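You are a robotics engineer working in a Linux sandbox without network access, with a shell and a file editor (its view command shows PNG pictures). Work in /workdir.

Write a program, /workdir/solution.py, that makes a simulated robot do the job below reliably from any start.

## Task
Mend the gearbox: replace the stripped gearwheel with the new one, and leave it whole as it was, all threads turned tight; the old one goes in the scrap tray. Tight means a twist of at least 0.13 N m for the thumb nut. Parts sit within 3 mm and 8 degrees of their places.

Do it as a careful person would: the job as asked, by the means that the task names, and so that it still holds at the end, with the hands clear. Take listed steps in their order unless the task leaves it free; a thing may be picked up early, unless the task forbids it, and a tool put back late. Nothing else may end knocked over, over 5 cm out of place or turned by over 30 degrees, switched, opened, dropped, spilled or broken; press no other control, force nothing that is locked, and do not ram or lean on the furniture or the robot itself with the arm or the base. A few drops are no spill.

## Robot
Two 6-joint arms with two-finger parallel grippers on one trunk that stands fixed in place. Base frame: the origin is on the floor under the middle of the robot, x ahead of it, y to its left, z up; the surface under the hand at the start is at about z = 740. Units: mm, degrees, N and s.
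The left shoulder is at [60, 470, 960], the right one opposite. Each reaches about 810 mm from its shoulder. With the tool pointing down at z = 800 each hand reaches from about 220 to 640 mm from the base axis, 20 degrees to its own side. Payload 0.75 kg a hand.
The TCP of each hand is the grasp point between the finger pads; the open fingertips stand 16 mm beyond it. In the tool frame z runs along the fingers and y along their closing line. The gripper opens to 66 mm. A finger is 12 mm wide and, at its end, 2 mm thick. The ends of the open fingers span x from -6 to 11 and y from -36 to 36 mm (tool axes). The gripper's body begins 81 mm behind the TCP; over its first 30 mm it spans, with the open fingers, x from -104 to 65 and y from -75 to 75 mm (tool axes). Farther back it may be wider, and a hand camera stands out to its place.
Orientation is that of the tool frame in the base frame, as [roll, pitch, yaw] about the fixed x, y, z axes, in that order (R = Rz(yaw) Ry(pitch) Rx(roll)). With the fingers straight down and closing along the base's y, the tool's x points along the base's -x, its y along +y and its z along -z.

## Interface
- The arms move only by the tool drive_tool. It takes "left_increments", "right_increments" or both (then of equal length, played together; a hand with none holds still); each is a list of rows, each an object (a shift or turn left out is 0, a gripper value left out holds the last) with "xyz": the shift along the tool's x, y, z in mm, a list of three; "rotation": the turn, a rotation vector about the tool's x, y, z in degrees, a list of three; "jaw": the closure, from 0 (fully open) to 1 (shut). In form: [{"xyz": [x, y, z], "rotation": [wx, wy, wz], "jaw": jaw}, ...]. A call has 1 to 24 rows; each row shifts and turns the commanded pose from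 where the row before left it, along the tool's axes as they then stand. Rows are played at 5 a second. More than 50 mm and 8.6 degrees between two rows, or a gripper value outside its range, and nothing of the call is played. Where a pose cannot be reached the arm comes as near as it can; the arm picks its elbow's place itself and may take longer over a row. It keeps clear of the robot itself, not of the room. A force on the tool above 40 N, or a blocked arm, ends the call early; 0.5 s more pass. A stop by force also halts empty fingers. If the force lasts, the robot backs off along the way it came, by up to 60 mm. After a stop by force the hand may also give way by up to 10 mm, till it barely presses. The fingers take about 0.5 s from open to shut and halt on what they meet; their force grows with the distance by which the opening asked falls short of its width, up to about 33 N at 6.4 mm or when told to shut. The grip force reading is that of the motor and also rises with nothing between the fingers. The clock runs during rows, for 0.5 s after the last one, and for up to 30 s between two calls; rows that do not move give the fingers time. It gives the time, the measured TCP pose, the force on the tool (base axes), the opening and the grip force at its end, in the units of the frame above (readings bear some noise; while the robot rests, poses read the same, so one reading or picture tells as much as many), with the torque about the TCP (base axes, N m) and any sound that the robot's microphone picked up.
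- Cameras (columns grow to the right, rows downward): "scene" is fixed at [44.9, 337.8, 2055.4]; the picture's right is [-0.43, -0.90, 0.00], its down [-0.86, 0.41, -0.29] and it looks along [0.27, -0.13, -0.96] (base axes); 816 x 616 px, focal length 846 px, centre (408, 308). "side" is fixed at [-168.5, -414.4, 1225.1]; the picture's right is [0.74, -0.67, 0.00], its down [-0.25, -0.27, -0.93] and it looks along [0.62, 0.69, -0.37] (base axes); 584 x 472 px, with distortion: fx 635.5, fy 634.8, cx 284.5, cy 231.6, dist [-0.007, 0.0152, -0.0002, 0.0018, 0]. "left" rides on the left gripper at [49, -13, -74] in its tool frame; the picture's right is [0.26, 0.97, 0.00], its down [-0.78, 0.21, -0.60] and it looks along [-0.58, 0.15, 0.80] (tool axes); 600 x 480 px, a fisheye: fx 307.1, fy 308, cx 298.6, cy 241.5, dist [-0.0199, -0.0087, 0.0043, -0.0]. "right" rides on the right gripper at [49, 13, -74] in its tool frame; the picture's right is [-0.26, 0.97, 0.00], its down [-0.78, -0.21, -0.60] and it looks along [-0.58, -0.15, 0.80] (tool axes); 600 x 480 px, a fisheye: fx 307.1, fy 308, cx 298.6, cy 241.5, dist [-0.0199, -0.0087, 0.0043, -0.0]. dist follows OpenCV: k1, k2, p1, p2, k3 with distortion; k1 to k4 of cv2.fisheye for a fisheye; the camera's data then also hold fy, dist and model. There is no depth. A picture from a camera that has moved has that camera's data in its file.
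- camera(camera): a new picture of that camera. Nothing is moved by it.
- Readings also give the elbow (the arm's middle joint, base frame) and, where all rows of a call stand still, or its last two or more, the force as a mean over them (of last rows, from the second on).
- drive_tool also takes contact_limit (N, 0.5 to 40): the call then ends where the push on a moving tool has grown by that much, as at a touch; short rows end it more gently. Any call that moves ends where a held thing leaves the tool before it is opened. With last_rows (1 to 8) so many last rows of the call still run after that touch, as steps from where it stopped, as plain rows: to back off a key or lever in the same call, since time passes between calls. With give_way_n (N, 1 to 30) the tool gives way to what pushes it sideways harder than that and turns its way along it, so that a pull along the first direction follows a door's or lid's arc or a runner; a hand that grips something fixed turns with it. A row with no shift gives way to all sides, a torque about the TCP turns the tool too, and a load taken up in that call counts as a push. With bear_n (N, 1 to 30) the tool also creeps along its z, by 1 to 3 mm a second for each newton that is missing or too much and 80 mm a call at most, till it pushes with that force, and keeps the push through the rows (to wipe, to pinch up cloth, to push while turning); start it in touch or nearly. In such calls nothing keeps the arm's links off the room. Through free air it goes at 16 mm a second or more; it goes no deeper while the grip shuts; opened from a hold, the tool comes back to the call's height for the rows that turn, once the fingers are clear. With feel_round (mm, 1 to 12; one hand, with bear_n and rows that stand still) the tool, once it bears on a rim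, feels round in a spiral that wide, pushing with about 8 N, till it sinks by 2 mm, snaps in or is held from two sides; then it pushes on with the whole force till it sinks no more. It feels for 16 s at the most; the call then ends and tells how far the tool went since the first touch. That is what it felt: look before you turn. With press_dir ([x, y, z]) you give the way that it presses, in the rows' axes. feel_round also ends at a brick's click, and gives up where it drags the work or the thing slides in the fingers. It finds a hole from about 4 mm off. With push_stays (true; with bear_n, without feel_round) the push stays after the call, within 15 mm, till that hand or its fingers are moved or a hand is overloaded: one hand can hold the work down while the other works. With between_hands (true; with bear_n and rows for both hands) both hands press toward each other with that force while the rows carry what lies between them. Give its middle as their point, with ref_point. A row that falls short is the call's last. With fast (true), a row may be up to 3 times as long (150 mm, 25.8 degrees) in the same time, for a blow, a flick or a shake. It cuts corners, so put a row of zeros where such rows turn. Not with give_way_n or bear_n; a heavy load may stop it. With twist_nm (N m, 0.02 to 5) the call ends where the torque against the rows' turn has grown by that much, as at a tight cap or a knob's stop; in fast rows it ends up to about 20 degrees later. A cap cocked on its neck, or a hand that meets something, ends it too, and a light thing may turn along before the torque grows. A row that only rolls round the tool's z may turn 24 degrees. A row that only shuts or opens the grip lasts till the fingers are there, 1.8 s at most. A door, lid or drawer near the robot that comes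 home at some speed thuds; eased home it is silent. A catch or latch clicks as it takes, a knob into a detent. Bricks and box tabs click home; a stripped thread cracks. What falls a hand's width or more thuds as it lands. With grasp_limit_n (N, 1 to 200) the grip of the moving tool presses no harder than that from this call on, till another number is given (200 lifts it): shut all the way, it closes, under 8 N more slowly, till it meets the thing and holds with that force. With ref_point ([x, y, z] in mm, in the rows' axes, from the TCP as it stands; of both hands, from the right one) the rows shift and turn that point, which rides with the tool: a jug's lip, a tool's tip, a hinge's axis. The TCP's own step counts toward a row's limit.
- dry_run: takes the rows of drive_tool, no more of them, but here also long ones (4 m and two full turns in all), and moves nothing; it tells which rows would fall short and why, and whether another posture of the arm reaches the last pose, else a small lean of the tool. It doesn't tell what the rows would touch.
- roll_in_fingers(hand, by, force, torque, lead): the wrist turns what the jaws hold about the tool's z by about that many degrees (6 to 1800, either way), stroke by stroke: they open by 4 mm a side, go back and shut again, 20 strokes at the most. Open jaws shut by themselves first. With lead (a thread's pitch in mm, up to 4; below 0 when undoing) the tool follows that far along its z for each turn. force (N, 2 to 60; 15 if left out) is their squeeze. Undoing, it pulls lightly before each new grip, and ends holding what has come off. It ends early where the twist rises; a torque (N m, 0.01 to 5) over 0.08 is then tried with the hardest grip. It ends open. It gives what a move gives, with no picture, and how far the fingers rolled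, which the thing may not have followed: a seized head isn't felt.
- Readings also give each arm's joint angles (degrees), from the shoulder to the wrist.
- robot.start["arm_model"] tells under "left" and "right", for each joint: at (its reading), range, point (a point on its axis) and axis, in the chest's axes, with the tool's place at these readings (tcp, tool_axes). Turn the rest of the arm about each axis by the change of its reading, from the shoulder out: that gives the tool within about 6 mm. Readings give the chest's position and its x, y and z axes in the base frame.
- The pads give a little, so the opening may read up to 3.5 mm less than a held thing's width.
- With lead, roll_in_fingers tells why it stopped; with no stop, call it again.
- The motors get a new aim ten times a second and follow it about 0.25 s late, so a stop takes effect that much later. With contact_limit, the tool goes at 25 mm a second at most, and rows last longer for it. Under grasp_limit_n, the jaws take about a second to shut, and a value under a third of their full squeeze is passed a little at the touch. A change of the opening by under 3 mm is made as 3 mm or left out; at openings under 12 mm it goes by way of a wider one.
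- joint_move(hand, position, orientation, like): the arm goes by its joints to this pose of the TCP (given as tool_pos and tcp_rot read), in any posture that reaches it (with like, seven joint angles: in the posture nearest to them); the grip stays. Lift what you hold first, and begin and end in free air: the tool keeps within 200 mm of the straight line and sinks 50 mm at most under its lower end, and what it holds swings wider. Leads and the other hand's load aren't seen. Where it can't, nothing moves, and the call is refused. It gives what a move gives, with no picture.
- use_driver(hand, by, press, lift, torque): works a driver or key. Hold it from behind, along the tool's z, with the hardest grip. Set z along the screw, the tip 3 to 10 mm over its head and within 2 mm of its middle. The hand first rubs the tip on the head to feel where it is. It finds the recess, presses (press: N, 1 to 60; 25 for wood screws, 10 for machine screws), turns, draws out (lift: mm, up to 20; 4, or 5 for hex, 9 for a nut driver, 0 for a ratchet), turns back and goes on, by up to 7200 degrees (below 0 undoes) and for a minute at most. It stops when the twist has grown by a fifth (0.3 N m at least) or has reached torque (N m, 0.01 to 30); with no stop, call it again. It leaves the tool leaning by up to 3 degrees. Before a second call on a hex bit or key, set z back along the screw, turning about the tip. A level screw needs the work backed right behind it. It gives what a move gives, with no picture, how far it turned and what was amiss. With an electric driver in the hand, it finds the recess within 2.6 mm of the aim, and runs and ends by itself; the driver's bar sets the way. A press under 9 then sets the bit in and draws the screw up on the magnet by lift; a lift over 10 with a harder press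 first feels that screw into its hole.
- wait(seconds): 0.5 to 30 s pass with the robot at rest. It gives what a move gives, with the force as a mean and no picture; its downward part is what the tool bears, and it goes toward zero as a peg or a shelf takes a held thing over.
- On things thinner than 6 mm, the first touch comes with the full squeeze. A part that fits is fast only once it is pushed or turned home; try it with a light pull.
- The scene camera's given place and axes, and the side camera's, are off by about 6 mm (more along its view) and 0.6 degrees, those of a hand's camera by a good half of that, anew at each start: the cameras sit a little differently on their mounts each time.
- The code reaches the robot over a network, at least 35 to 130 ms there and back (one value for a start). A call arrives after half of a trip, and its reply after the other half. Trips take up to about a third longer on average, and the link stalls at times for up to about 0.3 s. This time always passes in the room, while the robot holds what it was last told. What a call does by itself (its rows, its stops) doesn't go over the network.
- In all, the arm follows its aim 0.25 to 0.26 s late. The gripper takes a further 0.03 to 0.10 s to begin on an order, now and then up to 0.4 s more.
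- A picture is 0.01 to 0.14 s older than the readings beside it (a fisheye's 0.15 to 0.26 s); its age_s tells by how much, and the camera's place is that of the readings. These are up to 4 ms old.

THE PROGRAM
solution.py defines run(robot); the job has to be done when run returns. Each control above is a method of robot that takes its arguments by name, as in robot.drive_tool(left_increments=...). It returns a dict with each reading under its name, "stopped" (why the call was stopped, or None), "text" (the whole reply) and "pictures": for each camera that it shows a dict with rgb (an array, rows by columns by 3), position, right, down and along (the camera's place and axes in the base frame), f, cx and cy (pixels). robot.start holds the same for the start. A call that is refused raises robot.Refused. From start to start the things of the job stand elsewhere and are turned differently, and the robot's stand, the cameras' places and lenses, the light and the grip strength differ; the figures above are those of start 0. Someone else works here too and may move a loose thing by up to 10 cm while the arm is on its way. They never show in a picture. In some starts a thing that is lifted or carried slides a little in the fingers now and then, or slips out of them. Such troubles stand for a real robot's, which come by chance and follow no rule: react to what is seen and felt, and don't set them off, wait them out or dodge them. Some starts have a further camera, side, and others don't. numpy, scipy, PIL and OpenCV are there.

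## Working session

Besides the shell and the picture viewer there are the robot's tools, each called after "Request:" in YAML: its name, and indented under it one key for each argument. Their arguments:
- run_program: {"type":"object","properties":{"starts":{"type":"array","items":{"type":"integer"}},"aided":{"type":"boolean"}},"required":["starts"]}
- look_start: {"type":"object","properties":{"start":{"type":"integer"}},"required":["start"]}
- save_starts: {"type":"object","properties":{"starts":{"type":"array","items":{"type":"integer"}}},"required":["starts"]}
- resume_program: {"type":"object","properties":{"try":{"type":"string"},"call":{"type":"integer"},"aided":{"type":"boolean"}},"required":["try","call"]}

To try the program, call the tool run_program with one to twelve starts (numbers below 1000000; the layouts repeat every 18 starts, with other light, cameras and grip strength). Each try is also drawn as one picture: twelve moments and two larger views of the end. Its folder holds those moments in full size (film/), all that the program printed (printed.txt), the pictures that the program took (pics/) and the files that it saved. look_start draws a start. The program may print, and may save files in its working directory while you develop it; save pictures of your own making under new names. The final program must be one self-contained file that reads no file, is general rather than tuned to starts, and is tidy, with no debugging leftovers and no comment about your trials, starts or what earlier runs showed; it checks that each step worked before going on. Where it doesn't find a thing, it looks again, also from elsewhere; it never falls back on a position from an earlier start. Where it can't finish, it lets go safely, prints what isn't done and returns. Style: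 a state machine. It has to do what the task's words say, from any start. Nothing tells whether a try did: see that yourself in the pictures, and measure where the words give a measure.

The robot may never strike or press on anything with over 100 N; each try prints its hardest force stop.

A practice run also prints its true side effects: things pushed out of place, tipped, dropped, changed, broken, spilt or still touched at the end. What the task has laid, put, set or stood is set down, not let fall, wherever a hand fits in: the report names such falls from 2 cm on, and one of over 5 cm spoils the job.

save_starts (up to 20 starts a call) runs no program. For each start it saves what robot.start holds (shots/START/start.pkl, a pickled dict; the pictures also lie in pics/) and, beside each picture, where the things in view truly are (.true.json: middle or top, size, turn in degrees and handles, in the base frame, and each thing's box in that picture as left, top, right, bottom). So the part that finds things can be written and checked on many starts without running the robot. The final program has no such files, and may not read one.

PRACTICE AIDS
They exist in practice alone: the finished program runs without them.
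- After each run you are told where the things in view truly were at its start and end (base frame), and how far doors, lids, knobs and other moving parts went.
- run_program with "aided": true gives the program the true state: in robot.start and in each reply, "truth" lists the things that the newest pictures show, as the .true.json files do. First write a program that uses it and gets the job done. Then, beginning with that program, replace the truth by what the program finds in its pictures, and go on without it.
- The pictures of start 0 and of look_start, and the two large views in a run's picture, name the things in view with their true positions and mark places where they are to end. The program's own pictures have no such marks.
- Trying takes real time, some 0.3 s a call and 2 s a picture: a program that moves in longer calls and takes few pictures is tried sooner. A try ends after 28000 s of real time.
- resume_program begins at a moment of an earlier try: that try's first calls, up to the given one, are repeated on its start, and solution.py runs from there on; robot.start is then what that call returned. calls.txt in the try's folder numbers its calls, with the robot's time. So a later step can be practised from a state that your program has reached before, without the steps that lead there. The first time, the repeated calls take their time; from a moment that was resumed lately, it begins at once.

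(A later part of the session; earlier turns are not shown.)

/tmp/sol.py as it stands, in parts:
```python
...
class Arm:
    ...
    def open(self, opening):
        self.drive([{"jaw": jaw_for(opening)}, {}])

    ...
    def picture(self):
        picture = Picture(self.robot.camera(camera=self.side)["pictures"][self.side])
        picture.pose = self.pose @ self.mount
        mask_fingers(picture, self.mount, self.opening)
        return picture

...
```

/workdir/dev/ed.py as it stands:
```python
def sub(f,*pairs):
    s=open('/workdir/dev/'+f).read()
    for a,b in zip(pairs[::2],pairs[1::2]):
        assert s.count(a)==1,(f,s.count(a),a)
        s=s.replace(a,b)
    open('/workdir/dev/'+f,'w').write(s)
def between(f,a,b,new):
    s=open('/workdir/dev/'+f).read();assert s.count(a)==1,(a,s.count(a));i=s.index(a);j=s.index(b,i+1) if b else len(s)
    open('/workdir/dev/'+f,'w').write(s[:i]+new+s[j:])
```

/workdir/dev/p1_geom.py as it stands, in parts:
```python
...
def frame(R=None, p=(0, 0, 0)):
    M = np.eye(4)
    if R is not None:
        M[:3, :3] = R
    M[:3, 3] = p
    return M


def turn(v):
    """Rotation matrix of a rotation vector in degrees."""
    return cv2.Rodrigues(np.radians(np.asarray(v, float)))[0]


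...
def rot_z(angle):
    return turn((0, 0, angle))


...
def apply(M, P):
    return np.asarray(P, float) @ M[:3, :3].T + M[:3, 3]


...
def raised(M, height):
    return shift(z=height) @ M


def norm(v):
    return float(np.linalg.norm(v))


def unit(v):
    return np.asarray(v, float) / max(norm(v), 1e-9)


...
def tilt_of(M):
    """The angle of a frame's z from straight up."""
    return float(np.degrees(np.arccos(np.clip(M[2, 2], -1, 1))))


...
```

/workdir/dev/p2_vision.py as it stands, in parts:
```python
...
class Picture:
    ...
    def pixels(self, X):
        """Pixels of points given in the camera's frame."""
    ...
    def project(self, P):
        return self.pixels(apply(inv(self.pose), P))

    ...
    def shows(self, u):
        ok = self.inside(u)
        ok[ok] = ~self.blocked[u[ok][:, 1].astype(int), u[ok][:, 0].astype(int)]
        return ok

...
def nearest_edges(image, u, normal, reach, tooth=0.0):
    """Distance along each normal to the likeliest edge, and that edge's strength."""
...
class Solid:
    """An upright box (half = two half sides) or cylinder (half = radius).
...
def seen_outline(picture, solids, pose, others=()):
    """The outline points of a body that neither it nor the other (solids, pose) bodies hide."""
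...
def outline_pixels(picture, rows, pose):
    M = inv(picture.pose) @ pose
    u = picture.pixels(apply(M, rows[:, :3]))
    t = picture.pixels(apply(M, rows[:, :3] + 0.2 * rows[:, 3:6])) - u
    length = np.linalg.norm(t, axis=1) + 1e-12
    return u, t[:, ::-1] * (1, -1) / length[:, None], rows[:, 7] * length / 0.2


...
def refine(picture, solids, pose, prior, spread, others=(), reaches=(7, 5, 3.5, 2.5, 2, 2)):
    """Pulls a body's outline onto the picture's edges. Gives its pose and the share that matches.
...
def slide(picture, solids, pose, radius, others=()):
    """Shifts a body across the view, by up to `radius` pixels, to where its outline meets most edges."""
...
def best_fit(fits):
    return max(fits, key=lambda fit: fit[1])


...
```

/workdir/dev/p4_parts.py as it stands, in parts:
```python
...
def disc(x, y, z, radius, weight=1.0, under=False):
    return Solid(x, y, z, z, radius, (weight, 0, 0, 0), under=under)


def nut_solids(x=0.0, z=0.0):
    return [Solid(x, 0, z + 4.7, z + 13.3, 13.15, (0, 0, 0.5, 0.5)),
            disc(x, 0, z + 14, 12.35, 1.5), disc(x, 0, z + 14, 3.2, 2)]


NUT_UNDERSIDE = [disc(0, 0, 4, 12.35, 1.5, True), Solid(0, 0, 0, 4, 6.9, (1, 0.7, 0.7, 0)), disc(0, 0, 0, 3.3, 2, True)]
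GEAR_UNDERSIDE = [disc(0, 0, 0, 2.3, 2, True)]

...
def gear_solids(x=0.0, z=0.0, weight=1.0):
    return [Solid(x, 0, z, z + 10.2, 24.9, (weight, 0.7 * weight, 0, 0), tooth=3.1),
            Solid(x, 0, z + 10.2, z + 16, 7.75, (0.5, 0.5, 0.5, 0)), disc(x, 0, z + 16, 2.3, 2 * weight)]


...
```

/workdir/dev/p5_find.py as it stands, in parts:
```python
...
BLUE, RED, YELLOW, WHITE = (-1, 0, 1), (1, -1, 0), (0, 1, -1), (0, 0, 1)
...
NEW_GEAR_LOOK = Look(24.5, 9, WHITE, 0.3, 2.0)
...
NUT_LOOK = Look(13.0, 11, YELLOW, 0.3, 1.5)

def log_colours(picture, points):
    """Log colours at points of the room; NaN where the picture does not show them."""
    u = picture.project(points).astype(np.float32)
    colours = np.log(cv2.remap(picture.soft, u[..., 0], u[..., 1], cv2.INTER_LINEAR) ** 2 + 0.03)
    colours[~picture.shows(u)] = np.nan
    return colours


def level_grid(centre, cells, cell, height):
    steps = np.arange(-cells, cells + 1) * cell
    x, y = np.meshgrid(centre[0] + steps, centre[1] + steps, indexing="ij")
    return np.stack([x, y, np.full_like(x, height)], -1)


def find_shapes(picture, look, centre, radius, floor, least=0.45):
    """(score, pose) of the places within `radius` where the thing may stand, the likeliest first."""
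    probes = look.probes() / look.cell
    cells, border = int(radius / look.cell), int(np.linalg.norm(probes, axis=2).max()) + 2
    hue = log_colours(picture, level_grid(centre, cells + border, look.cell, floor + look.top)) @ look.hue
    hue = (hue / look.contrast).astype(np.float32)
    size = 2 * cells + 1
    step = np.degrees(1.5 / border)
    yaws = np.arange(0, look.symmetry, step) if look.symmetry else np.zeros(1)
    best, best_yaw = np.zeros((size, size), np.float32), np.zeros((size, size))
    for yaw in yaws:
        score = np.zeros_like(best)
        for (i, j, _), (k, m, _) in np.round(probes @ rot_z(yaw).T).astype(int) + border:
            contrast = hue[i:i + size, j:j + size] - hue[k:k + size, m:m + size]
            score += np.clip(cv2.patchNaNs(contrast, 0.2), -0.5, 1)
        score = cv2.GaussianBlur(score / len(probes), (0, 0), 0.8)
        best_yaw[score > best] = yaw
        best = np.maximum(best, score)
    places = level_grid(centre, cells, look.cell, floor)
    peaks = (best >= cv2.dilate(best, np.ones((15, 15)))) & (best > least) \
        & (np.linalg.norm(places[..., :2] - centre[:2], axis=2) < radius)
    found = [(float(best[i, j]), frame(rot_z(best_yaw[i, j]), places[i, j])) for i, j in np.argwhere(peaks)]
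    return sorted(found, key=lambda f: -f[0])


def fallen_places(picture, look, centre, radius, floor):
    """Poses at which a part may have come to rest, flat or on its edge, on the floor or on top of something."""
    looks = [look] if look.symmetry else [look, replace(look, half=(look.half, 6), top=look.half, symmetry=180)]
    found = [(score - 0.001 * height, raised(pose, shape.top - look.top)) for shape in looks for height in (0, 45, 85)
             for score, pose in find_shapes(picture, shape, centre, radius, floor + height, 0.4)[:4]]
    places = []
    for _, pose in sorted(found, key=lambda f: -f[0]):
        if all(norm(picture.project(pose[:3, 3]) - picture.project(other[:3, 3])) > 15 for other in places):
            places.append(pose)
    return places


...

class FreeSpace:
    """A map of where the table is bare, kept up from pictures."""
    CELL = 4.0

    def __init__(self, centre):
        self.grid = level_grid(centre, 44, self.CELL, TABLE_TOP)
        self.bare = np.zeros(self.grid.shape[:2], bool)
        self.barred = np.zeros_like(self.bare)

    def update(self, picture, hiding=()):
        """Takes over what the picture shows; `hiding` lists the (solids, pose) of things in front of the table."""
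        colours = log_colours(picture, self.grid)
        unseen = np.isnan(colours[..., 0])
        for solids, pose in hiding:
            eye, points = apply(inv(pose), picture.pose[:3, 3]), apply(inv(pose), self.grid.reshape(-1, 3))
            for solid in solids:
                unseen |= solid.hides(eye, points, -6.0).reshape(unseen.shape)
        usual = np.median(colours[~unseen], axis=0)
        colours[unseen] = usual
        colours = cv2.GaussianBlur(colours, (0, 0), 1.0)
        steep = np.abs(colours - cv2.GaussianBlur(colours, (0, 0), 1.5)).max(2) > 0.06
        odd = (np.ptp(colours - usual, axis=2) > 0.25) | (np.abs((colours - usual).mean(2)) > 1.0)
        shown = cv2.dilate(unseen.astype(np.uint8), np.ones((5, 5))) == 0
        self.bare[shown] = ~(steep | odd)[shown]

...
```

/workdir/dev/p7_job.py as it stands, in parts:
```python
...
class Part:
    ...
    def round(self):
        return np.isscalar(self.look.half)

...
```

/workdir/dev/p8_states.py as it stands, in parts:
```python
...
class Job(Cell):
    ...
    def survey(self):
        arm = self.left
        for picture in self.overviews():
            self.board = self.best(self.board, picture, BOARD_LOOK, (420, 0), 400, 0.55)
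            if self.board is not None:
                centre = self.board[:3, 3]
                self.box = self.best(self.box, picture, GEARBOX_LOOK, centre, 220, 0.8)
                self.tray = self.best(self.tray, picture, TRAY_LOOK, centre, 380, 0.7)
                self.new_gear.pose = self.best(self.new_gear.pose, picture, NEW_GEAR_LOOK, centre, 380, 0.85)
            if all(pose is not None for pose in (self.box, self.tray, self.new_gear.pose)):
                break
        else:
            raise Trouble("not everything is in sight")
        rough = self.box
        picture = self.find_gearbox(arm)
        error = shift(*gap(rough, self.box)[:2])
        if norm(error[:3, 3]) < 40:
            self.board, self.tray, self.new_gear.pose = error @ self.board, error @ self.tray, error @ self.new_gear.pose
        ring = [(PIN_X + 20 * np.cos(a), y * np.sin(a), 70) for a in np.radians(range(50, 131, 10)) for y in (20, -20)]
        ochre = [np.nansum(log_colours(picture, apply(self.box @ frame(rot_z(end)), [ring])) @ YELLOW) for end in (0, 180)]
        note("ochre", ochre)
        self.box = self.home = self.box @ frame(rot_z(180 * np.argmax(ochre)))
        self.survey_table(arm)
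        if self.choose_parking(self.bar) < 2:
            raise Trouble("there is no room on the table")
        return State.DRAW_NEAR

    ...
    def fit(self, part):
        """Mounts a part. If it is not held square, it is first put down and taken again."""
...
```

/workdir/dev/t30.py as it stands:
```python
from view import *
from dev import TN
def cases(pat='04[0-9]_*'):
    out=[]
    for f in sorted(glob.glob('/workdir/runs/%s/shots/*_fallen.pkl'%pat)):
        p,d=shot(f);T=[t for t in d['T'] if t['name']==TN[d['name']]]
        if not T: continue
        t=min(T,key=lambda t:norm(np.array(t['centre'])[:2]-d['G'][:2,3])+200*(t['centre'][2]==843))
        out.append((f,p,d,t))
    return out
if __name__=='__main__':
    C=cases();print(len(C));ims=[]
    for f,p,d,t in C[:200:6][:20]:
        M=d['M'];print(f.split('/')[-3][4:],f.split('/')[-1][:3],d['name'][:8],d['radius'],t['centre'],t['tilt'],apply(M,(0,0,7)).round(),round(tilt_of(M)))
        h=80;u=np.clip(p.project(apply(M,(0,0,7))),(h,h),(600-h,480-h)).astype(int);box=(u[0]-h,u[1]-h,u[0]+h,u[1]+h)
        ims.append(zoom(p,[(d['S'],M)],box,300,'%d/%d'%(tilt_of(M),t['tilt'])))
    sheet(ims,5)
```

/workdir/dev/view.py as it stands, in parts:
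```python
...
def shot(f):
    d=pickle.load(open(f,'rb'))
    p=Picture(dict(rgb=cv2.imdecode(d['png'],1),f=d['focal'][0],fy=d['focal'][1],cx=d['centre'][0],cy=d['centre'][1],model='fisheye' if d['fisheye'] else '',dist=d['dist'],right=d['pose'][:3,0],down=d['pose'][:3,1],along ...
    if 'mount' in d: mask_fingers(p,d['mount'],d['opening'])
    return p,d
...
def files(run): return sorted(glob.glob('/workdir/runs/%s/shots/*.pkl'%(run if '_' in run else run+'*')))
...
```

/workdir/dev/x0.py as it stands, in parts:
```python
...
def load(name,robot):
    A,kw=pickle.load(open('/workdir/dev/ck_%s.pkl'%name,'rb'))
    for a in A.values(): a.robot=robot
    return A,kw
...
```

View /tmp/a.png

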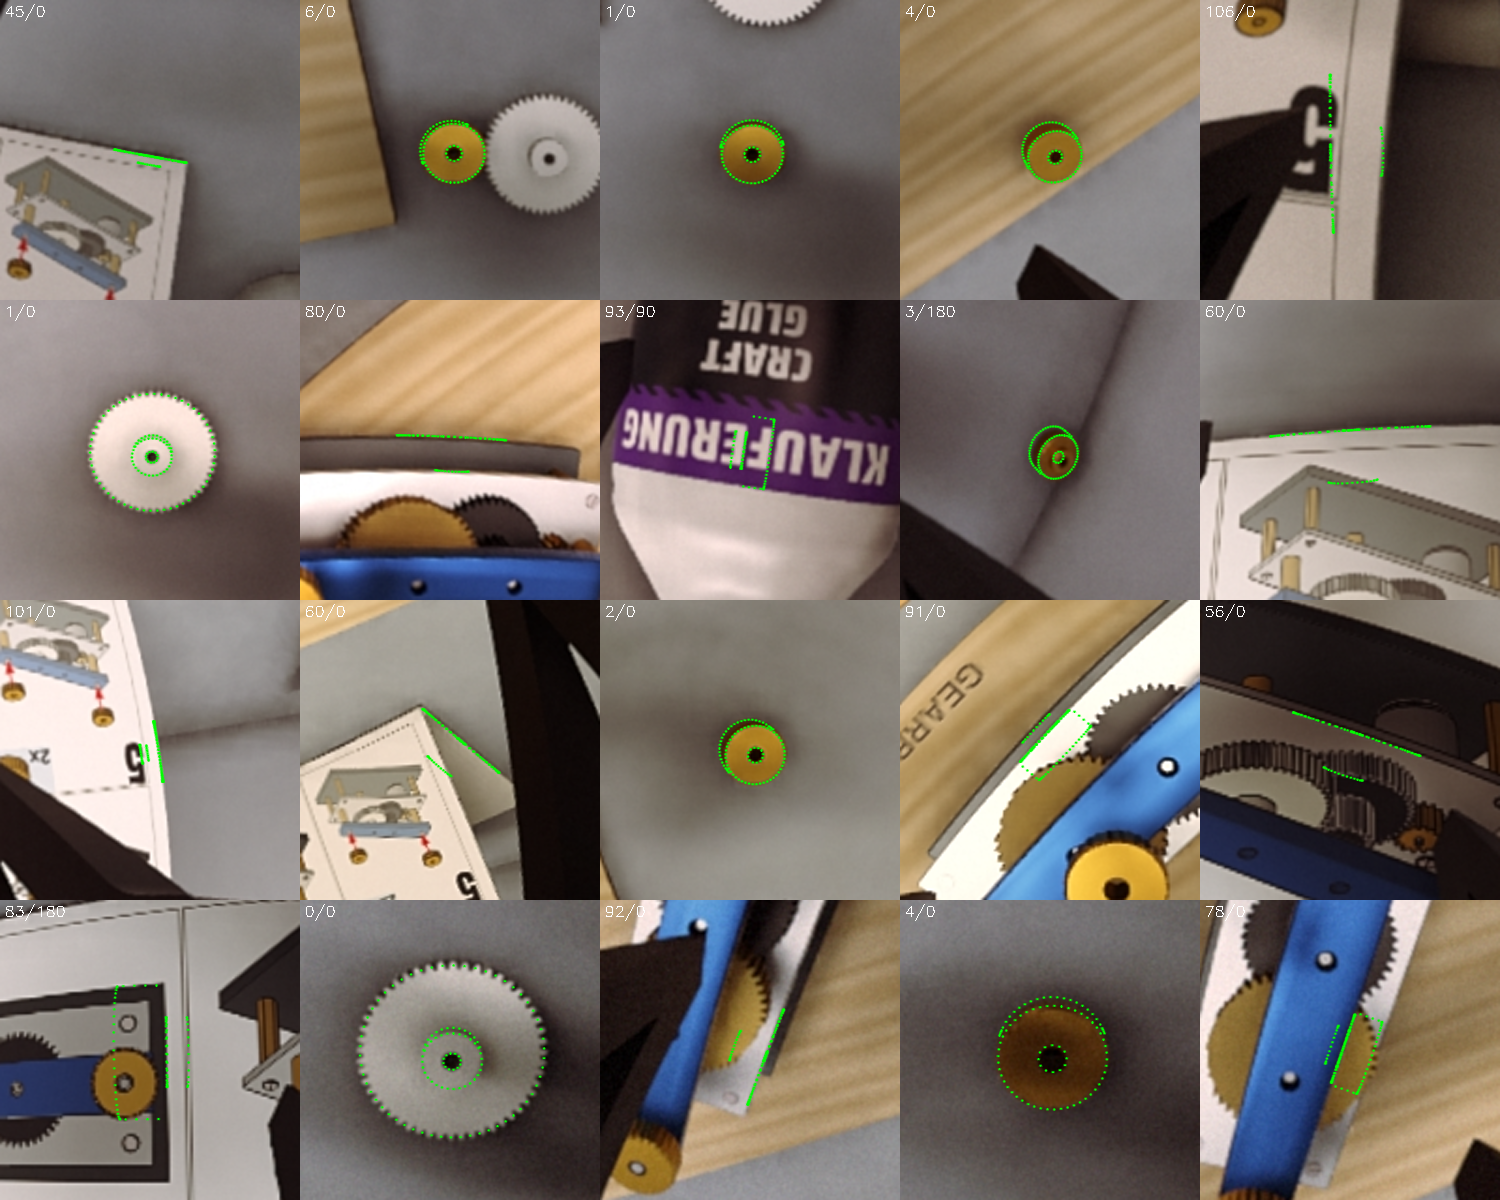

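```bash
cd /workdir/dev; python - <<'E'
from ed import *
sub('p4_parts.py','GEAR_UNDERSIDE = [disc(0, 0, 0, 2.3, 2, True)]','GEAR_UNDERSIDE = [disc(0, 0, 0, 2.3, 2, True), Solid(0, 0, 0, 10.2, 24.9, (0, 0, 0.5, 0.5), tooth=3.1)]')
between('p5_find.py','def fallen_places','class FreeSpace','''def fallen_places(picture, look, centre, radius, floors):
    """Poses at which a part may have come to rest on one of some levels, flat or on its edge."""
    looks = [look] if look.symmetry else [look, replace(look, half=(look.half, 8), top=look.half, symmetry=180)]
    found = [(score - 0.1 * (shape is not look), raised(pose, shape.top - look.top)) for shape in looks for floor in floors
             for score, pose in find_shapes(picture, shape, centre, radius, floor, 0.45)[:5]]
    return [pose for _, pose in sorted(found, key=lambda f: -f[0])]


def stands_out(picture, look, solid, pose):
    """The share of a solid's surroundings from which it differs by the part's hue."""
    u = picture.project(apply(pose, np.vstack([solid.rim[:, :3] + (0, 0, z) for z in (solid.z0, solid.z1)])))
    hull = cv2.convexHull(u.astype(np.float32))[:, 0]
    border = np.vstack([np.linspace(a, b, int(norm(b - a)) + 1) for a, b in zip(hull, np.roll(hull, -1, 0))])
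    spokes = border - border.mean(0)
    inner, outer = (log_colours(picture, border[None] + step)[0] @ look.hue
                    for step in (-0.35 * spokes, 5 * spokes / np.linalg.norm(spokes, axis=1)[:, None]))
    contrast = (np.percentile(np.nan_to_num(inner, nan=-9), 70) - outer) / look.contrast
    return float(np.mean(np.nan_to_num(np.clip(contrast, 0, 1), nan=0.4)))


def any_way_up(picture, solids, place, tilts):
    """Fits of a part that is seen at about this place, and is tilted any way by one of these angles."""
    def faces_eye(pose):
        return abs(unit(eye - pose[:3, 3]) @ pose[:3, 2]) > 0.25  # seen edge-on, it would match any straight edge

    middle, free = np.array((0, 0, 7.0)), (10, 10, 10, 8, 8, 5)
    point, eye = apply(place, middle), picture.pose[:3, 3]
    fits = []
    for tilt in tilts:
        for way in np.linspace(0, 360, int(14 * np.sin(np.radians(tilt))) + 1, endpoint=False):
            R = turn(rot_z(way) @ (tilt, 0, 0)) @ place[:3, :3]
            if faces_eye(frame(R, point)):
                _, start = slide(picture, solids, frame(R, point - R @ middle), 14)
                fits.append(refine(picture, solids, start, start, free, (), (5, 3.5, 2.5, 2)))
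    fits = [refine(picture, solids, pose, pose, free) for pose, _ in sorted(fits, key=lambda fit: -fit[1])[:8]]
    return [fit for fit in fits if faces_eye(fit[0])]


''')
sub('p5_find.py','''def log_colours(picture, points):
    """Log colours at points of the room; NaN where the picture does not show them."""
    u = picture.project(points).astype(np.float32)
''','''def log_colours(picture, pixels):
    """Log colours at an array of pixels; NaN where the picture does not show them."""
    u = pixels.astype(np.float32)
''','log_colours(picture, level_grid(centre, cells + border, look.cell, floor + look.top)) @ look.hue','log_colours(picture, picture.project(level_grid(centre, cells + border, look.cell, floor + look.top))) @ look.hue',
'log_colours(picture, self.grid)','log_colours(picture, picture.project(self.grid))')
sub('p8_states.py','''        ochre = [np.nansum(log_colours(picture, apply(self.box @ frame(rot_z(end)), [ring])) @ YELLOW) for end in (0, 180)]
''','''        rings = np.array([apply(self.box @ frame(rot_z(end)), ring) for end in (0, 180)])
        ochre = np.nansum(log_colours(picture, picture.project(rings)) @ YELLOW, axis=1)
''')
E
cat > t31.py <<'E'
from t30 import *
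import time,multiprocessing as mp
cv2.setNumThreads(1)
MOD={'nut':(nut_solids()+NUT_UNDERSIDE,NUT_LOOK),'gea':(gear_solids()+GEAR_UNDERSIDE,NEW_GEAR_LOOK)}
def one(i):
    f,p,d,t=C[i];S,L=MOD['nut' if 'nut' in d['name'] else 'gea'];t0=time.time()
    c=d['G'][:3,3];places=[]
    for P in fallen_places(p,L,c,d['radius'],(744,)):
        if all(norm(p.project(P[:3,3])-p.project(o[:3,3]))>15 for o in places): places.append(P)
    out=[]
    for k,P in enumerate(places[:5]):
        for M,s in any_way_up(p,S,P,(0,20,40,65,90,115,140,160,180)):
            out.append((k,M,s,stands_out(p,L,S[0],M),seen_outline(p,S,M)[:,6].sum()))
    u=p.project(np.array(t['centre']))
    return f,d['name'],d['radius'],t,out,bool(p.shows(u[None])[0]) and norm((np.array(t['centre'])-c)[:2])<d['radius'],time.time()-t0
C=cases()
if __name__=='__main__':
    with mp.Pool(2) as P: R=P.map(one,range(len(C)),1)
    pickle.dump(R,open('/tmp/R.pkl','wb'));print(np.mean([r[-1] for r in R]))
E
time OMP_NUM_THREADS=1 python t31.py; cat > t32.py <<'E'
from p8_states import *
import pickle
R=pickle.load(open('/tmp/R.pkl','rb'));F=[]
for f,name,rad,t,out,vis,_ in R:
    near=[o for o in out if norm(apply(o[1],(0,0,7))[:2]-t['centre'][:2])<30];far=[o for o in out if not any(o is n for n in near)]
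    good=[o for o in near if abs(tilt_of(o[1])-t['tilt'])<20];bad=[o for o in near if not any(o is n for n in good)]
    def b(L):
        if not L: return '-'.ljust(30)
        o=max(L,key=lambda o:o[2]);return ('#%d s%.2f c%.2f t%3d z%3d w%d'%(o[0],o[2],o[3],tilt_of(o[1]),apply(o[1],(0,0,7))[2],o[4])).ljust(30)
    if vis: print(f.split('/')[-3][9:],f.split('/')[-1][:3],name[-3:],rad,t['tilt'],'|',b(good),'|',b(bad),'|',b(far))
    F+=[(round(o[2],2),round(o[3],2),name[-3:],f.split('/')[-3][9:],f.split('/')[-1][:3],apply(o[1],(0,0,7)).round().tolist(),round(tilt_of(o[1]))) for o in far if o[3]>.5]
F.sort(reverse=True);seen=set()
for x in F:
    if x[3:5] not in seen and len(seen)<14: seen.add(x[3:5]);print(x)
E
python t32.py
```

```text
2.388758875954319
0 011 eel 220 0 | #0 s0.81 c1.00 t  1 z746 w110  | #0 s0.78 c1.00 t178 z744 w88   | #1 s0.50 c0.76 t 62 z761 w90  
0 035 nut 220 0 | #0 s0.85 c1.00 t  7 z742 w110  | #0 s0.79 c1.00 t 25 z747 w112  | #1 s0.60 c0.71 t 40 z749 w113 
0 036 nut 40 0 | #0 s0.71 c1.00 t  2 z745 w112  | #0 s0.64 c1.00 t 46 z754 w112  | #1 s0.33 c0.51 t 67 z764 w122 
0 039 nut 220 0 | #0 s0.86 c1.00 t 10 z743 w97   | #2 s0.33 c0.58 t 76 z743 w123  | #1 s0.56 c0.80 t115 z756 w134 
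0 040 nut 40 0 | #0 s0.72 c1.00 t  0 z751 w112  | #0 s0.64 c1.00 t 44 z753 w112  | #1 s0.32 c0.79 t 32 z740 w120 
0 043 nut 220 0 | #0 s0.84 c1.00 t 10 z742 w97   | #0 s0.86 c1.00 t 20 z743 w112  | #1 s0.65 c0.70 t 78 z758 w114 
0 044 nut 40 0 | #0 s0.71 c1.00 t  5 z749 w111  | #1 s0.36 c0.74 t114 z747 w147  | #1 s0.35 c0.75 t 60 z741 w113 
0 051 nut 220 0 | #0 s0.88 c1.00 t  1 z744 w112  | #0 s0.80 c1.00 t 27 z746 w112  | -                             
0 052 nut 40 0 | #0 s0.72 c1.00 t  6 z747 w111  | #0 s0.65 c1.00 t 44 z746 w112  | -                             
0 056 nut 220 0 | #0 s0.68 c1.00 t  4 z756 w113  | #0 s0.63 c1.00 t 36 z769 w104  | #3 s0.58 c1.00 t 90 z764 w134 
0 062 nut 220 0 | #0 s0.84 c1.00 t  3 z754 w113  | -                              | #1 s0.51 c0.86 t 32 z762 w114 
0 063 nut 40 0 | #0 s0.90 c1.00 t 16 z752 w107  | -                              | -                             
11 015 eel 220 0 | #0 s0.72 c1.00 t  3 z748 w111  | #0 s0.71 c1.00 t179 z745 w89   | #2 s0.44 c0.30 t 26 z766 w107 
11 035 nut 220 180 | #0 s0.79 c1.00 t173 z742 w146  | #0 s0.80 c1.00 t  6 z738 w112  | -                             
11 036 nut 40 180 | #0 s0.64 c1.00 t179 z745 w146  | #0 s0.65 c1.00 t 18 z747 w97   | -                             
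13 015 eel 220 0 | #0 s0.77 c1.00 t  2 z748 w111  | #0 s0.75 c1.00 t178 z745 w88   | #1 s0.42 c0.52 t 64 z749 w107 
13 016 eel 40 0 | #0 s0.73 c1.00 t  0 z747 w111  | #0 s0.72 c1.00 t169 z743 w89   | -                             
13 022 eel 220 0 | #0 s0.80 c1.00 t  0 z748 w111  | #0 s0.75 c1.00 t177 z745 w89   | #2 s0.39 c0.72 t 61 z758 w108 
13 023 eel 40 0 | #0 s0.75 c1.00 t  0 z748 w111  | #0 s0.70 c1.00 t171 z743 w89   | -                             
13 027 eel 220 0 | #0 s0.79 c1.00 t  0 z756 w111  | #0 s0.77 c1.00 t177 z753 w89   | #3 s0.56 c0.46 t130 z771 w90  
13 030 eel 220 0 | #0 s0.80 c0.98 t  2 z756 w112  | #0 s0.74 c1.00 t170 z750 w90   | #1 s0.47 c0.78 t118 z763 w90  
13 033 eel 220 0 | #0 s0.80 c0.98 t  1 z759 w113  | #0 s0.75 c0.98 t178 z755 w90   | #2 s0.56 c0.42 t125 z760 w89  
13 048 nut 220 90 | -                              | #0 s0.65 c0.99 t 59 z753 w114  | -                             
13 049 nut 220 90 | #0 s0.58 c0.92 t 97 z731 w124  | #0 s0.56 c0.97 t125 z733 w148  | #1 s0.64 c0.57 t102 z748 w123 
2 015 eel 220 0 | #0 s0.74 c1.00 t  2 z747 w110  | #0 s0.76 c1.00 t176 z743 w88   | #2 s0.51 c0.13 t121 z779 w109 
2 034 nut 220 180 | #0 s0.70 c1.00 t177 z749 w148  | #0 s0.81 c1.00 t 83 z755 w114  | -                             
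2 035 nut 220 180 | -                              | #0 s0.75 c1.00 t  7 z741 w114  | -                             
2 036 nut 220 180 | -                              | #0 s0.75 c1.00 t 68 z754 w113  | -                             
3 015 eel 220 0 | #0 s0.76 c0.87 t  0 z747 w112  | #0 s0.76 c0.86 t170 z741 w90   | #4 s0.41 c0.55 t 61 z772 w107 
3 034 nut 220 0 | -                              | -                              | #0 s0.52 c0.12 t 48 z757 w118 
3 035 nut 220 0 | -                              | -                              | #0 s0.57 c0.83 t 89 z741 w123 
4 016 eel 220 0 | #0 s0.81 c1.00 t  2 z749 w111  | #0 s0.72 c1.00 t172 z745 w89   | #1 s0.41 c0.62 t 30 z753 w108 
4 017 eel 40 0 | #0 s0.75 c1.00 t  0 z750 w111  | #0 s0.69 c1.00 t171 z745 w89   | #2 s0.32 c0.38 t114 z773 w89  
4 023 eel 220 0 | #0 s0.83 c1.00 t  1 z749 w110  | #0 s0.76 c1.00 t173 z747 w89   | #1 s0.41 c0.82 t 62 z746 w108 
4 024 eel 40 0 | #0 s0.76 c1.00 t  0 z750 w111  | #0 s0.71 c1.00 t171 z746 w89   | -                             
4 028 eel 220 0 | #0 s0.82 c1.00 t  2 z755 w110  | #0 s0.79 c1.00 t175 z752 w89   | #4 s0.47 c0.16 t172 z758 w89  
4 051 nut 220 0 | #0 s0.91 c1.00 t  2 z747 w113  | -                              | #3 s0.67 c1.00 t 77 z738 w123 
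4 052 nut 40 0 | #0 s0.81 c1.00 t  1 z747 w112  | #0 s0.67 c1.00 t 46 z753 w112  | -                             
4 059 nut 220 0 | #0 s0.90 c1.00 t 12 z742 w97   | #0 s0.83 c1.00 t 25 z746 w112  | #1 s0.67 c1.00 t 74 z763 w123 
4 060 nut 40 0 | #0 s0.76 c1.00 t  8 z749 w110  | #0 s0.66 c1.00 t 36 z751 w111  | -                             
4 063 nut 220 0 | #0 s0.93 c1.00 t 19 z744 w112  | -                              | #2 s0.69 c0.65 t 76 z748 w114 
4 064 nut 40 0 | #0 s0.77 c1.00 t  5 z746 w110  | #0 s0.68 c1.00 t 30 z746 w111  | -                             
4 068 nut 220 0 | -                              | #1 s0.49 c0.82 t 72 z753 w121  | #3 s0.58 c0.79 t 85 z754 w123 
5 015 eel 220 0 | #0 s0.83 c1.00 t  3 z745 w111  | #0 s0.77 c1.00 t172 z743 w89   | #4 s0.52 c0.63 t143 z778 w90  
5 034 nut 220 180 | #0 s0.81 c1.00 t177 z741 w147  | #0 s0.80 c1.00 t  2 z738 w113  | -                             
7 011 eel 220 0 | #0 s0.75 c1.00 t  1 z751 w111  | #0 s0.69 c1.00 t170 z745 w89   | #1 s0.43 c0.31 t 94 z767 w107 
7 012 eel 40 0 | #0 s0.74 c1.00 t  0 z748 w111  | #0 s0.69 c1.00 t171 z743 w89   | #1 s0.34 c0.35 t137 z764 w89  
7 014 eel 220 0 | -                              | #0 s0.86 c0.87 t176 z745 w86   | #1 s0.44 c0.60 t110 z753 w90  
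7 015 eel 40 0 | #0 s0.73 c1.00 t  0 z747 w110  | #0 s0.72 c1.00 t171 z743 w89   | -                             
7 021 eel 220 0 | #0 s0.80 c1.00 t  1 z748 w111  | -                              | #1 s0.43 c0.44 t 95 z762 w108 
7 022 eel 40 0 | #0 s0.77 c1.00 t  0 z747 w111  | #0 s0.70 c1.00 t171 z743 w89   | -                             
7 026 eel 220 0 | #0 s0.76 c1.00 t  0 z758 w111  | #0 s0.73 c1.00 t177 z755 w89   | #2 s0.59 c0.75 t159 z750 w90  
7 028 eel 220 0 | #0 s0.82 c1.00 t  1 z759 w113  | #0 s0.76 c1.00 t178 z755 w90   | #1 s0.53 c0.67 t119 z768 w90  
7 029 eel 220 0 | #0 s0.81 c1.00 t  1 z758 w113  | #0 s0.75 c1.00 t177 z753 w90   | #2 s0.50 c0.44 t 91 z767 w108 
7 042 nut 220 0 | #0 s0.88 c1.00 t  2 z753 w114  | -                              | #1 s0.72 c1.00 t 77 z760 w123 
7 044 nut 40 0 | #0 s0.86 c1.00 t  2 z756 w111  | #0 s0.81 c1.00 t 27 z754 w109  | #1 s0.53 c0.39 t 43 z754 w122 
7 051 nut 220 0 | #0 s0.86 c1.00 t 18 z742 w112  | #0 s0.78 c1.00 t 23 z745 w112  | #1 s0.45 c0.59 t 23 z741 w114 
7 052 nut 40 0 | #0 s0.74 c1.00 t  5 z750 w110  | #0 s0.63 c1.00 t174 z753 w144  | -                             
7 056 nut 220 180 | #0 s0.74 c1.00 t175 z750 w147  | #0 s0.81 c1.00 t 23 z754 w112  | #2 s0.65 c0.53 t 88 z750 w114 
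7 063 nut 220 0 | -                              | #3 s0.50 c0.58 t103 z737 w134  | #3 s0.58 c0.31 t 71 z734 w123 
8 021 eel 220 0 | #0 s0.79 c1.00 t  1 z746 w110  | #0 s0.77 c1.00 t173 z742 w89   | #2 s0.45 c0.60 t 99 z763 w113 
8 036 nut 220 180 | #0 s0.76 c1.00 t177 z749 w148  | #0 s0.81 c1.00 t 37 z753 w112  | -                             
9 015 eel 220 0 | #0 s0.74 c1.00 t  3 z748 w111  | #0 s0.70 c1.00 t176 z744 w89   | #1 s0.46 c0.46 t125 z759 w90  
9 034 nut 220 180 | #0 s0.72 c0.94 t175 z748 w147  | #0 s0.80 c0.94 t  3 z744 w113  | #2 s0.45 c0.65 t 86 z755 w135 
9 038 nut 220 180 | -                              | #0 s0.85 c0.82 t 18 z737 w110  | #4 s0.60 c0.24 t 42 z761 w113 
9 039 nut 40 180 | #0 s0.78 c1.00 t178 z755 w146  | #0 s0.65 c1.00 t  2 z751 w112  | -                             
9 041 nut 220 180 | #2 s0.75 c0.97 t165 z755 w144  | #2 s0.82 c0.95 t 11 z750 w109  | #1 s0.60 c0.99 t 74 z765 w120 
9 042 nut 40 180 | #0 s0.77 c1.00 t177 z755 w145  | #0 s0.67 c1.00 t  2 z751 w112  | -                             
(0.87, 1.0, 'nut', '3', '037', [771.0, -13.0, 749.0], 14)
(0.84, 1.0, 'nut', '5', '043', [754.0, 126.0, 750.0], 20)
(0.72, 1.0, 'nut', '7', '042', [335.0, 152.0, 761.0], 77)
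(0.7, 0.84, 'nut', '8', '041', [452.0, 75.0, 743.0], 11)
(0.69, 0.65, 'nut', '4', '063', [321.0, 133.0, 749.0], 77)
(0.69, 0.56, 'nut', '5', '039', [744.0, 159.0, 744.0], 85)
(0.67, 1.0, 'nut', '4', '059', [386.0, 140.0, 764.0], 74)
(0.67, 1.0, 'nut', '4', '051', [341.0, 116.0, 739.0], 77)
(0.67, 0.67, 'nut', '7', '059', [477.0, -37.0, 738.0], 124)
(0.65, 0.7, 'nut', '0', '043', [303.0, 160.0, 759.0], 79)
(0.65, 0.53, 'nut', '7', '056', [361.0, 53.0, 750.0], 89)
(0.64, 0.9, 'nut', '8', '046', [205.0, -34.0, 748.0], 91)
(0.64, 0.76, 'eel', '4', '035', [725.0, -27.0, 770.0], 88)
(0.64, 0.71, 'eel', '3', '038', [785.0, 96.0, 748.0], 86)
real	2m52.676s
user	5m37.412s
sys	0m1.582s
```

```bash
cd /workdir/dev; cat > t33.py <<'E'
from t30 import *
import multiprocessing as mp
cv2.setNumThreads(1)
NS=nut_solids()+NUT_UNDERSIDE;GS=gear_solids()+GEAR_UNDERSIDE
MOD={'nut':(NS,NS[4],-1),'gea':(GS,GS[1],1)}
def one(c):
    f,kind,truth,P=c;p,d=shot(f);S,boss,sg=MOD[kind];eye=p.pose[:3,3]
    if 'mount' not in d: pass
    fits=[];middle,free=np.array((0,0,7.)),(10,10,10,8,8,5);point=apply(P,middle)
    for tilt in (0,20,40,140,160,180):
        for way in np.linspace(0,360,int(14*np.sin(np.radians(tilt)))+1,endpoint=False):
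            R=turn(rot_z(way)@(tilt,0,0));_,start=slide(p,S,frame(R,point-R@middle),14)
            fits.append(refine(p,S,start,start,free,(),(5,3.5,2.5,2)))
    out=[]
    for side in (1,-1):
        L=sorted([x for x in fits if unit(eye-x[0][:3,3])@x[0][:3,2]*sg*side>.25],key=lambda x:-x[1])[:4]
        out.append(best_fit(refine(p,S,M,M,free) for M,_ in L))
    M=out[0][0];b=refine(p,[boss],M,M,(.2,.2,.2,.1,.1,.1),(),(2,))[1]
    rows=seen_outline(p,[boss],M);u,n,_=outline_pixels(p,rows,M);dist,st=nearest_edges(p.soft,u,n,2);st=st*(abs(dist)<1.2)
    return '%s %s %s true boss %d dist %3d | bossed %.2f t%3d plain %.2f t%3d | boss %.2f strength med %.3f q25 %.3f'%(f.split('/')[-3][:3]+f.split('/')[-3][9:],f.split('/')[-1][:6],kind,truth,norm(eye-point),out[0][1],tilt_of(M),out[1][1],tilt_of(out[1][0]),b,np.median(st),np.percentile(st,25))
C=[]
for f,name,rad,t,out,vis,_ in pickle.load(open('/tmp/R.pkl','rb')):
    near=[o for o in out if norm(apply(o[1],(0,0,7))[:2]-t['centre'][:2])<30 and o[2]>.62]
    k='nut' if 'nut' in name else 'gea'
    if vis and near and t['tilt'] in(0,180) and (k=='nut' or len(C)%3==0): C.append((f,k,int((t['tilt']==180)==(k=='nut')),max(near,key=lambda o:o[2])[1]))
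def add(r,idx,k,tr):
    for i in idx:
        f=files(r)[i-1];d=pickle.load(open(f,'rb'))
        if len(d.get('S',()))==3 and (k=='nut')==(d['S'][0].half<20) and d['tag'] in('spot','closer','held'): C.append((f,k,tr,d['M']))
add('036_start8',range(100,106),'nut',1);add('036_start6',range(67,73),'gea',0);add('036_start9',range(56,60),'gea',0)
for r in ('037_start55','037_start58','037_start61','037_start63'):
    add(r,range(20,34,1),'nut',0);add(r,range(4,10),'gea',1)
if __name__=='__main__':
    with mp.Pool(2) as P: R=P.map(one,C,1)
    for r in sorted(R,key=lambda r:(r.split()[2],r.split()[5],int(r.split()[7]))): print(r)
E
time OMP_NUM_THREADS=1 python t33.py
```

```text
0366 069_cl gea true boss 0 dist 112 | bossed 0.51 t 16 plain 0.68 t179 | boss 0.05 strength med 0.002 q25 0.000
0369 058_cl gea true boss 0 dist 141 | bossed 0.42 t 18 plain 0.73 t151 | boss 0.10 strength med 0.005 q25 0.002
0366 068_cl gea true boss 0 dist 146 | bossed 0.55 t 13 plain 0.71 t173 | boss 0.06 strength med 0.003 q25 0.000
0366 071_cl gea true boss 0 dist 152 | bossed 0.52 t  9 plain 0.73 t175 | boss 0.04 strength med 0.003 q25 0.001
0369 057_sp gea true boss 0 dist 210 | bossed 0.65 t 22 plain 0.83 t154 | boss 0.07 strength med 0.004 q25 0.003
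0369 059_sp gea true boss 0 dist 232 | bossed 0.56 t 19 plain 0.82 t153 | boss 0.07 strength med 0.003 q25 0.002
0366 072_sp gea true boss 0 dist 237 | bossed 0.67 t 12 plain 0.81 t163 | boss 0.04 strength med 0.003 q25 0.001
0366 070_sp gea true boss 0 dist 238 | bossed 0.66 t 12 plain 0.82 t160 | boss 0.05 strength med 0.003 q25 0.001
0369 056_sp gea true boss 0 dist 238 | bossed 0.52 t 18 plain 0.82 t151 | boss 0.07 strength med 0.004 q25 0.002
0366 067_sp gea true boss 0 dist 244 | bossed 0.61 t 14 plain 0.76 t169 | boss 0.03 strength med 0.001 q25 0.000
03755 009_cl gea true boss 1 dist 111 | bossed 0.81 t 12 plain 0.63 t143 | boss 0.53 strength med 0.066 q25 0.019
03755 008_cl gea true boss 1 dist 149 | bossed 0.83 t 12 plain 0.81 t170 | boss 0.63 strength med 0.056 q25 0.032
03755 007_sp gea true boss 1 dist 235 | bossed 0.75 t 14 plain 0.67 t155 | boss 0.58 strength med 0.043 q25 0.023
04011 015_fa gea true boss 1 dist 236 | bossed 0.72 t  3 plain 0.71 t179 | boss 0.50 strength med 0.039 q25 0.023
0400 011_fa gea true boss 1 dist 241 | bossed 0.80 t  1 plain 0.78 t178 | boss 0.56 strength med 0.047 q25 0.038
04013 015_fa gea true boss 1 dist 241 | bossed 0.77 t  3 plain 0.75 t178 | boss 0.55 strength med 0.044 q25 0.032
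03758 033_he nut true boss 0 dist  95 | bossed 0.50 t173 plain 0.72 t  0 | boss 0.18 strength med 0.010 q25 0.006
03758 021_he nut true boss 0 dist  96 | bossed 0.55 t178 plain 0.80 t  1 | boss 0.19 strength med 0.008 q25 0.003
03755 026_he nut true boss 0 dist  97 | bossed 0.47 t178 plain 0.82 t  1 | boss 0.08 strength med 0.004 q25 0.002
03755 028_he nut true boss 0 dist  98 | bossed 0.50 t178 plain 0.84 t  1 | boss 0.12 strength med 0.006 q25 0.003
03758 023_he nut true boss 0 dist  98 | bossed 0.59 t179 plain 0.83 t  0 | boss 0.24 strength med 0.013 q25 0.007
03761 029_he nut true boss 0 dist  98 | bossed 0.52 t178 plain 0.71 t  1 | boss 0.21 strength med 0.011 q25 0.005
03761 031_he nut true boss 0 dist  98 | bossed 0.50 t164 plain 0.83 t  0 | boss 0.14 strength med 0.008 q25 0.001
03763 020_he nut true boss 0 dist 106 | bossed 0.52 t178 plain 0.75 t  1 | boss 0.15 strength med 0.004 q25 0.000
03763 022_he nut true boss 0 dist 106 | bossed 0.56 t179 plain 0.89 t  0 | boss 0.17 strength med 0.009 q25 0.006
03763 032_he nut true boss 0 dist 106 | bossed 0.48 t179 plain 0.80 t  1 | boss 0.14 strength med 0.006 q25 0.000
0407 052_fa nut true boss 0 dist 139 | bossed 0.63 t173 plain 0.74 t  3 | boss 0.25 strength med 0.015 q25 0.009
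0404 060_fa nut true boss 0 dist 140 | bossed 0.67 t171 plain 0.76 t  7 | boss 0.24 strength med 0.009 q25 0.000
0400 040_fa nut true boss 0 dist 142 | bossed 0.57 t173 plain 0.73 t  0 | boss 0.10 strength med 0.006 q25 0.000
0404 064_fa nut true boss 0 dist 143 | bossed 0.56 t170 plain 0.76 t  2 | boss 0.12 strength med 0.006 q25 0.000
0404 052_fa nut true boss 0 dist 144 | bossed 0.54 t178 plain 0.81 t  1 | boss 0.09 strength med 0.004 q25 0.002
0407 044_fa nut true boss 0 dist 146 | bossed 0.64 t169 plain 0.85 t  1 | boss 0.12 strength med 0.000 q25 0.000
0400 044_fa nut true boss 0 dist 147 | bossed 0.57 t172 plain 0.73 t  8 | boss 0.07 strength med 0.004 q25 0.000
0400 036_fa nut true boss 0 dist 149 | bossed 0.54 t177 plain 0.72 t  1 | boss 0.11 strength med 0.004 q25 0.000
0400 052_fa nut true boss 0 dist 151 | bossed 0.58 t172 plain 0.71 t  6 | boss 0.14 strength med 0.006 q25 0.000
0400 063_fa nut true boss 0 dist 187 | bossed 0.70 t169 plain 0.89 t  1 | boss 0.07 strength med 0.003 q25 0.001
0404 059_fa nut true boss 0 dist 237 | bossed 0.72 t171 plain 0.90 t  2 | boss 0.07 strength med 0.002 q25 0.000
0407 051_fa nut true boss 0 dist 242 | bossed 0.68 t165 plain 0.85 t  4 | boss 0.09 strength med 0.000 q25 0.000
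0400 035_fa nut true boss 0 dist 244 | bossed 0.64 t176 plain 0.85 t 10 | boss 0.05 strength med 0.000 q25 0.000
0404 051_fa nut true boss 0 dist 244 | bossed 0.64 t171 plain 0.91 t  2 | boss 0.06 strength med 0.003 q25 0.000
0400 051_fa nut true boss 0 dist 245 | bossed 0.70 t161 plain 0.88 t  1 | boss 0.13 strength med 0.000 q25 0.000
0400 062_fa nut true boss 0 dist 267 | bossed 0.59 t174 plain 0.83 t  4 | boss 0.01 strength med 0.000 q25 0.000
0400 039_fa nut true boss 0 dist 276 | bossed 0.65 t163 plain 0.86 t 19 | boss 0.03 strength med 0.000 q25 0.000
0404 063_fa nut true boss 0 dist 281 | bossed 0.73 t168 plain 0.93 t 19 | boss 0.09 strength med 0.003 q25 0.000
0400 043_fa nut true boss 0 dist 285 | bossed 0.67 t161 plain 0.85 t 19 | boss 0.11 strength med 0.000 q25 0.000
0400 056_fa nut true boss 0 dist 285 | bossed 0.57 t149 plain 0.68 t  4 | boss 0.30 strength med 0.009 q25 0.000
0407 042_fa nut true boss 0 dist 293 | bossed 0.65 t153 plain 0.88 t  2 | boss 0.29 strength med 0.009 q25 0.000
0368 103_he nut true boss 1 dist 100 | bossed 0.82 t179 plain 0.78 t  1 | boss 0.49 strength med 0.048 q25 0.024
0368 105_he nut true boss 1 dist 100 | bossed 0.87 t179 plain 0.68 t  0 | boss 0.73 strength med 0.163 q25 0.086
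0368 102_cl nut true boss 1 dist 117 | bossed 0.84 t178 plain 0.76 t  1 | boss 0.67 strength med 0.077 q25 0.058
04011 036_fa nut true boss 1 dist 136 | bossed 0.63 t179 plain 0.62 t 22 | boss 0.57 strength med 0.039 q25 0.022
0409 039_fa nut true boss 1 dist 136 | bossed 0.78 t178 plain 0.66 t  2 | boss 0.71 strength med 0.056 q25 0.037
0409 042_fa nut true boss 1 dist 146 | bossed 0.77 t177 plain 0.67 t  2 | boss 0.72 strength med 0.061 q25 0.045
0368 101_cl nut true boss 1 dist 149 | bossed 0.83 t177 plain 0.72 t  1 | boss 0.76 strength med 0.113 q25 0.082
0409 041_fa nut true boss 1 dist 243 | bossed 0.75 t165 plain 0.82 t 10 | boss 0.48 strength med 0.031 q25 0.008
04011 035_fa nut true boss 1 dist 253 | bossed 0.79 t172 plain 0.80 t  6 | boss 0.56 strength med 0.065 q25 0.033
0368 100_sp nut true boss 1 dist 255 | bossed 0.83 t178 plain 0.80 t  2 | boss 0.51 strength med 0.087 q25 0.023
0407 056_fa nut true boss 1 dist 263 | bossed 0.73 t175 plain 0.81 t 32 | boss 0.52 strength med 0.038 q25 0.000
0409 034_fa nut true boss 1 dist 265 | bossed 0.72 t175 plain 0.80 t  3 | boss 0.41 strength med 0.063 q25 0.012
0402 036_fa nut true boss 1 dist 271 | bossed 0.70 t177 plain 0.73 t  5 | boss 0.56 strength med 0.039 q25 0.020
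0405 034_fa nut true boss 1 dist 273 | bossed 0.81 t177 plain 0.80 t  3 | boss 0.52 strength med 0.154 q25 0.019
0402 035_fa nut true boss 1 dist 287 | bossed 0.71 t177 plain 0.75 t  6 | boss 0.61 strength med 0.044 q25 0.033
0408 036_fa nut true boss 1 dist 298 | bossed 0.76 t177 plain 0.83 t 35 | boss 0.60 strength med 0.091 q25 0.042
0402 034_fa nut true boss 1 dist 308 | bossed 0.72 t177 plain 0.78 t  2 | boss 0.51 strength med 0.047 q25 0.000
0409 038_fa nut true boss 1 dist 347 | bossed 0.76 t159 plain 0.85 t 18 | boss 0.46 strength med 0.042 q25 0.013
real	0m16.589s
user	0m31.221s
sys	0m0.752s
```

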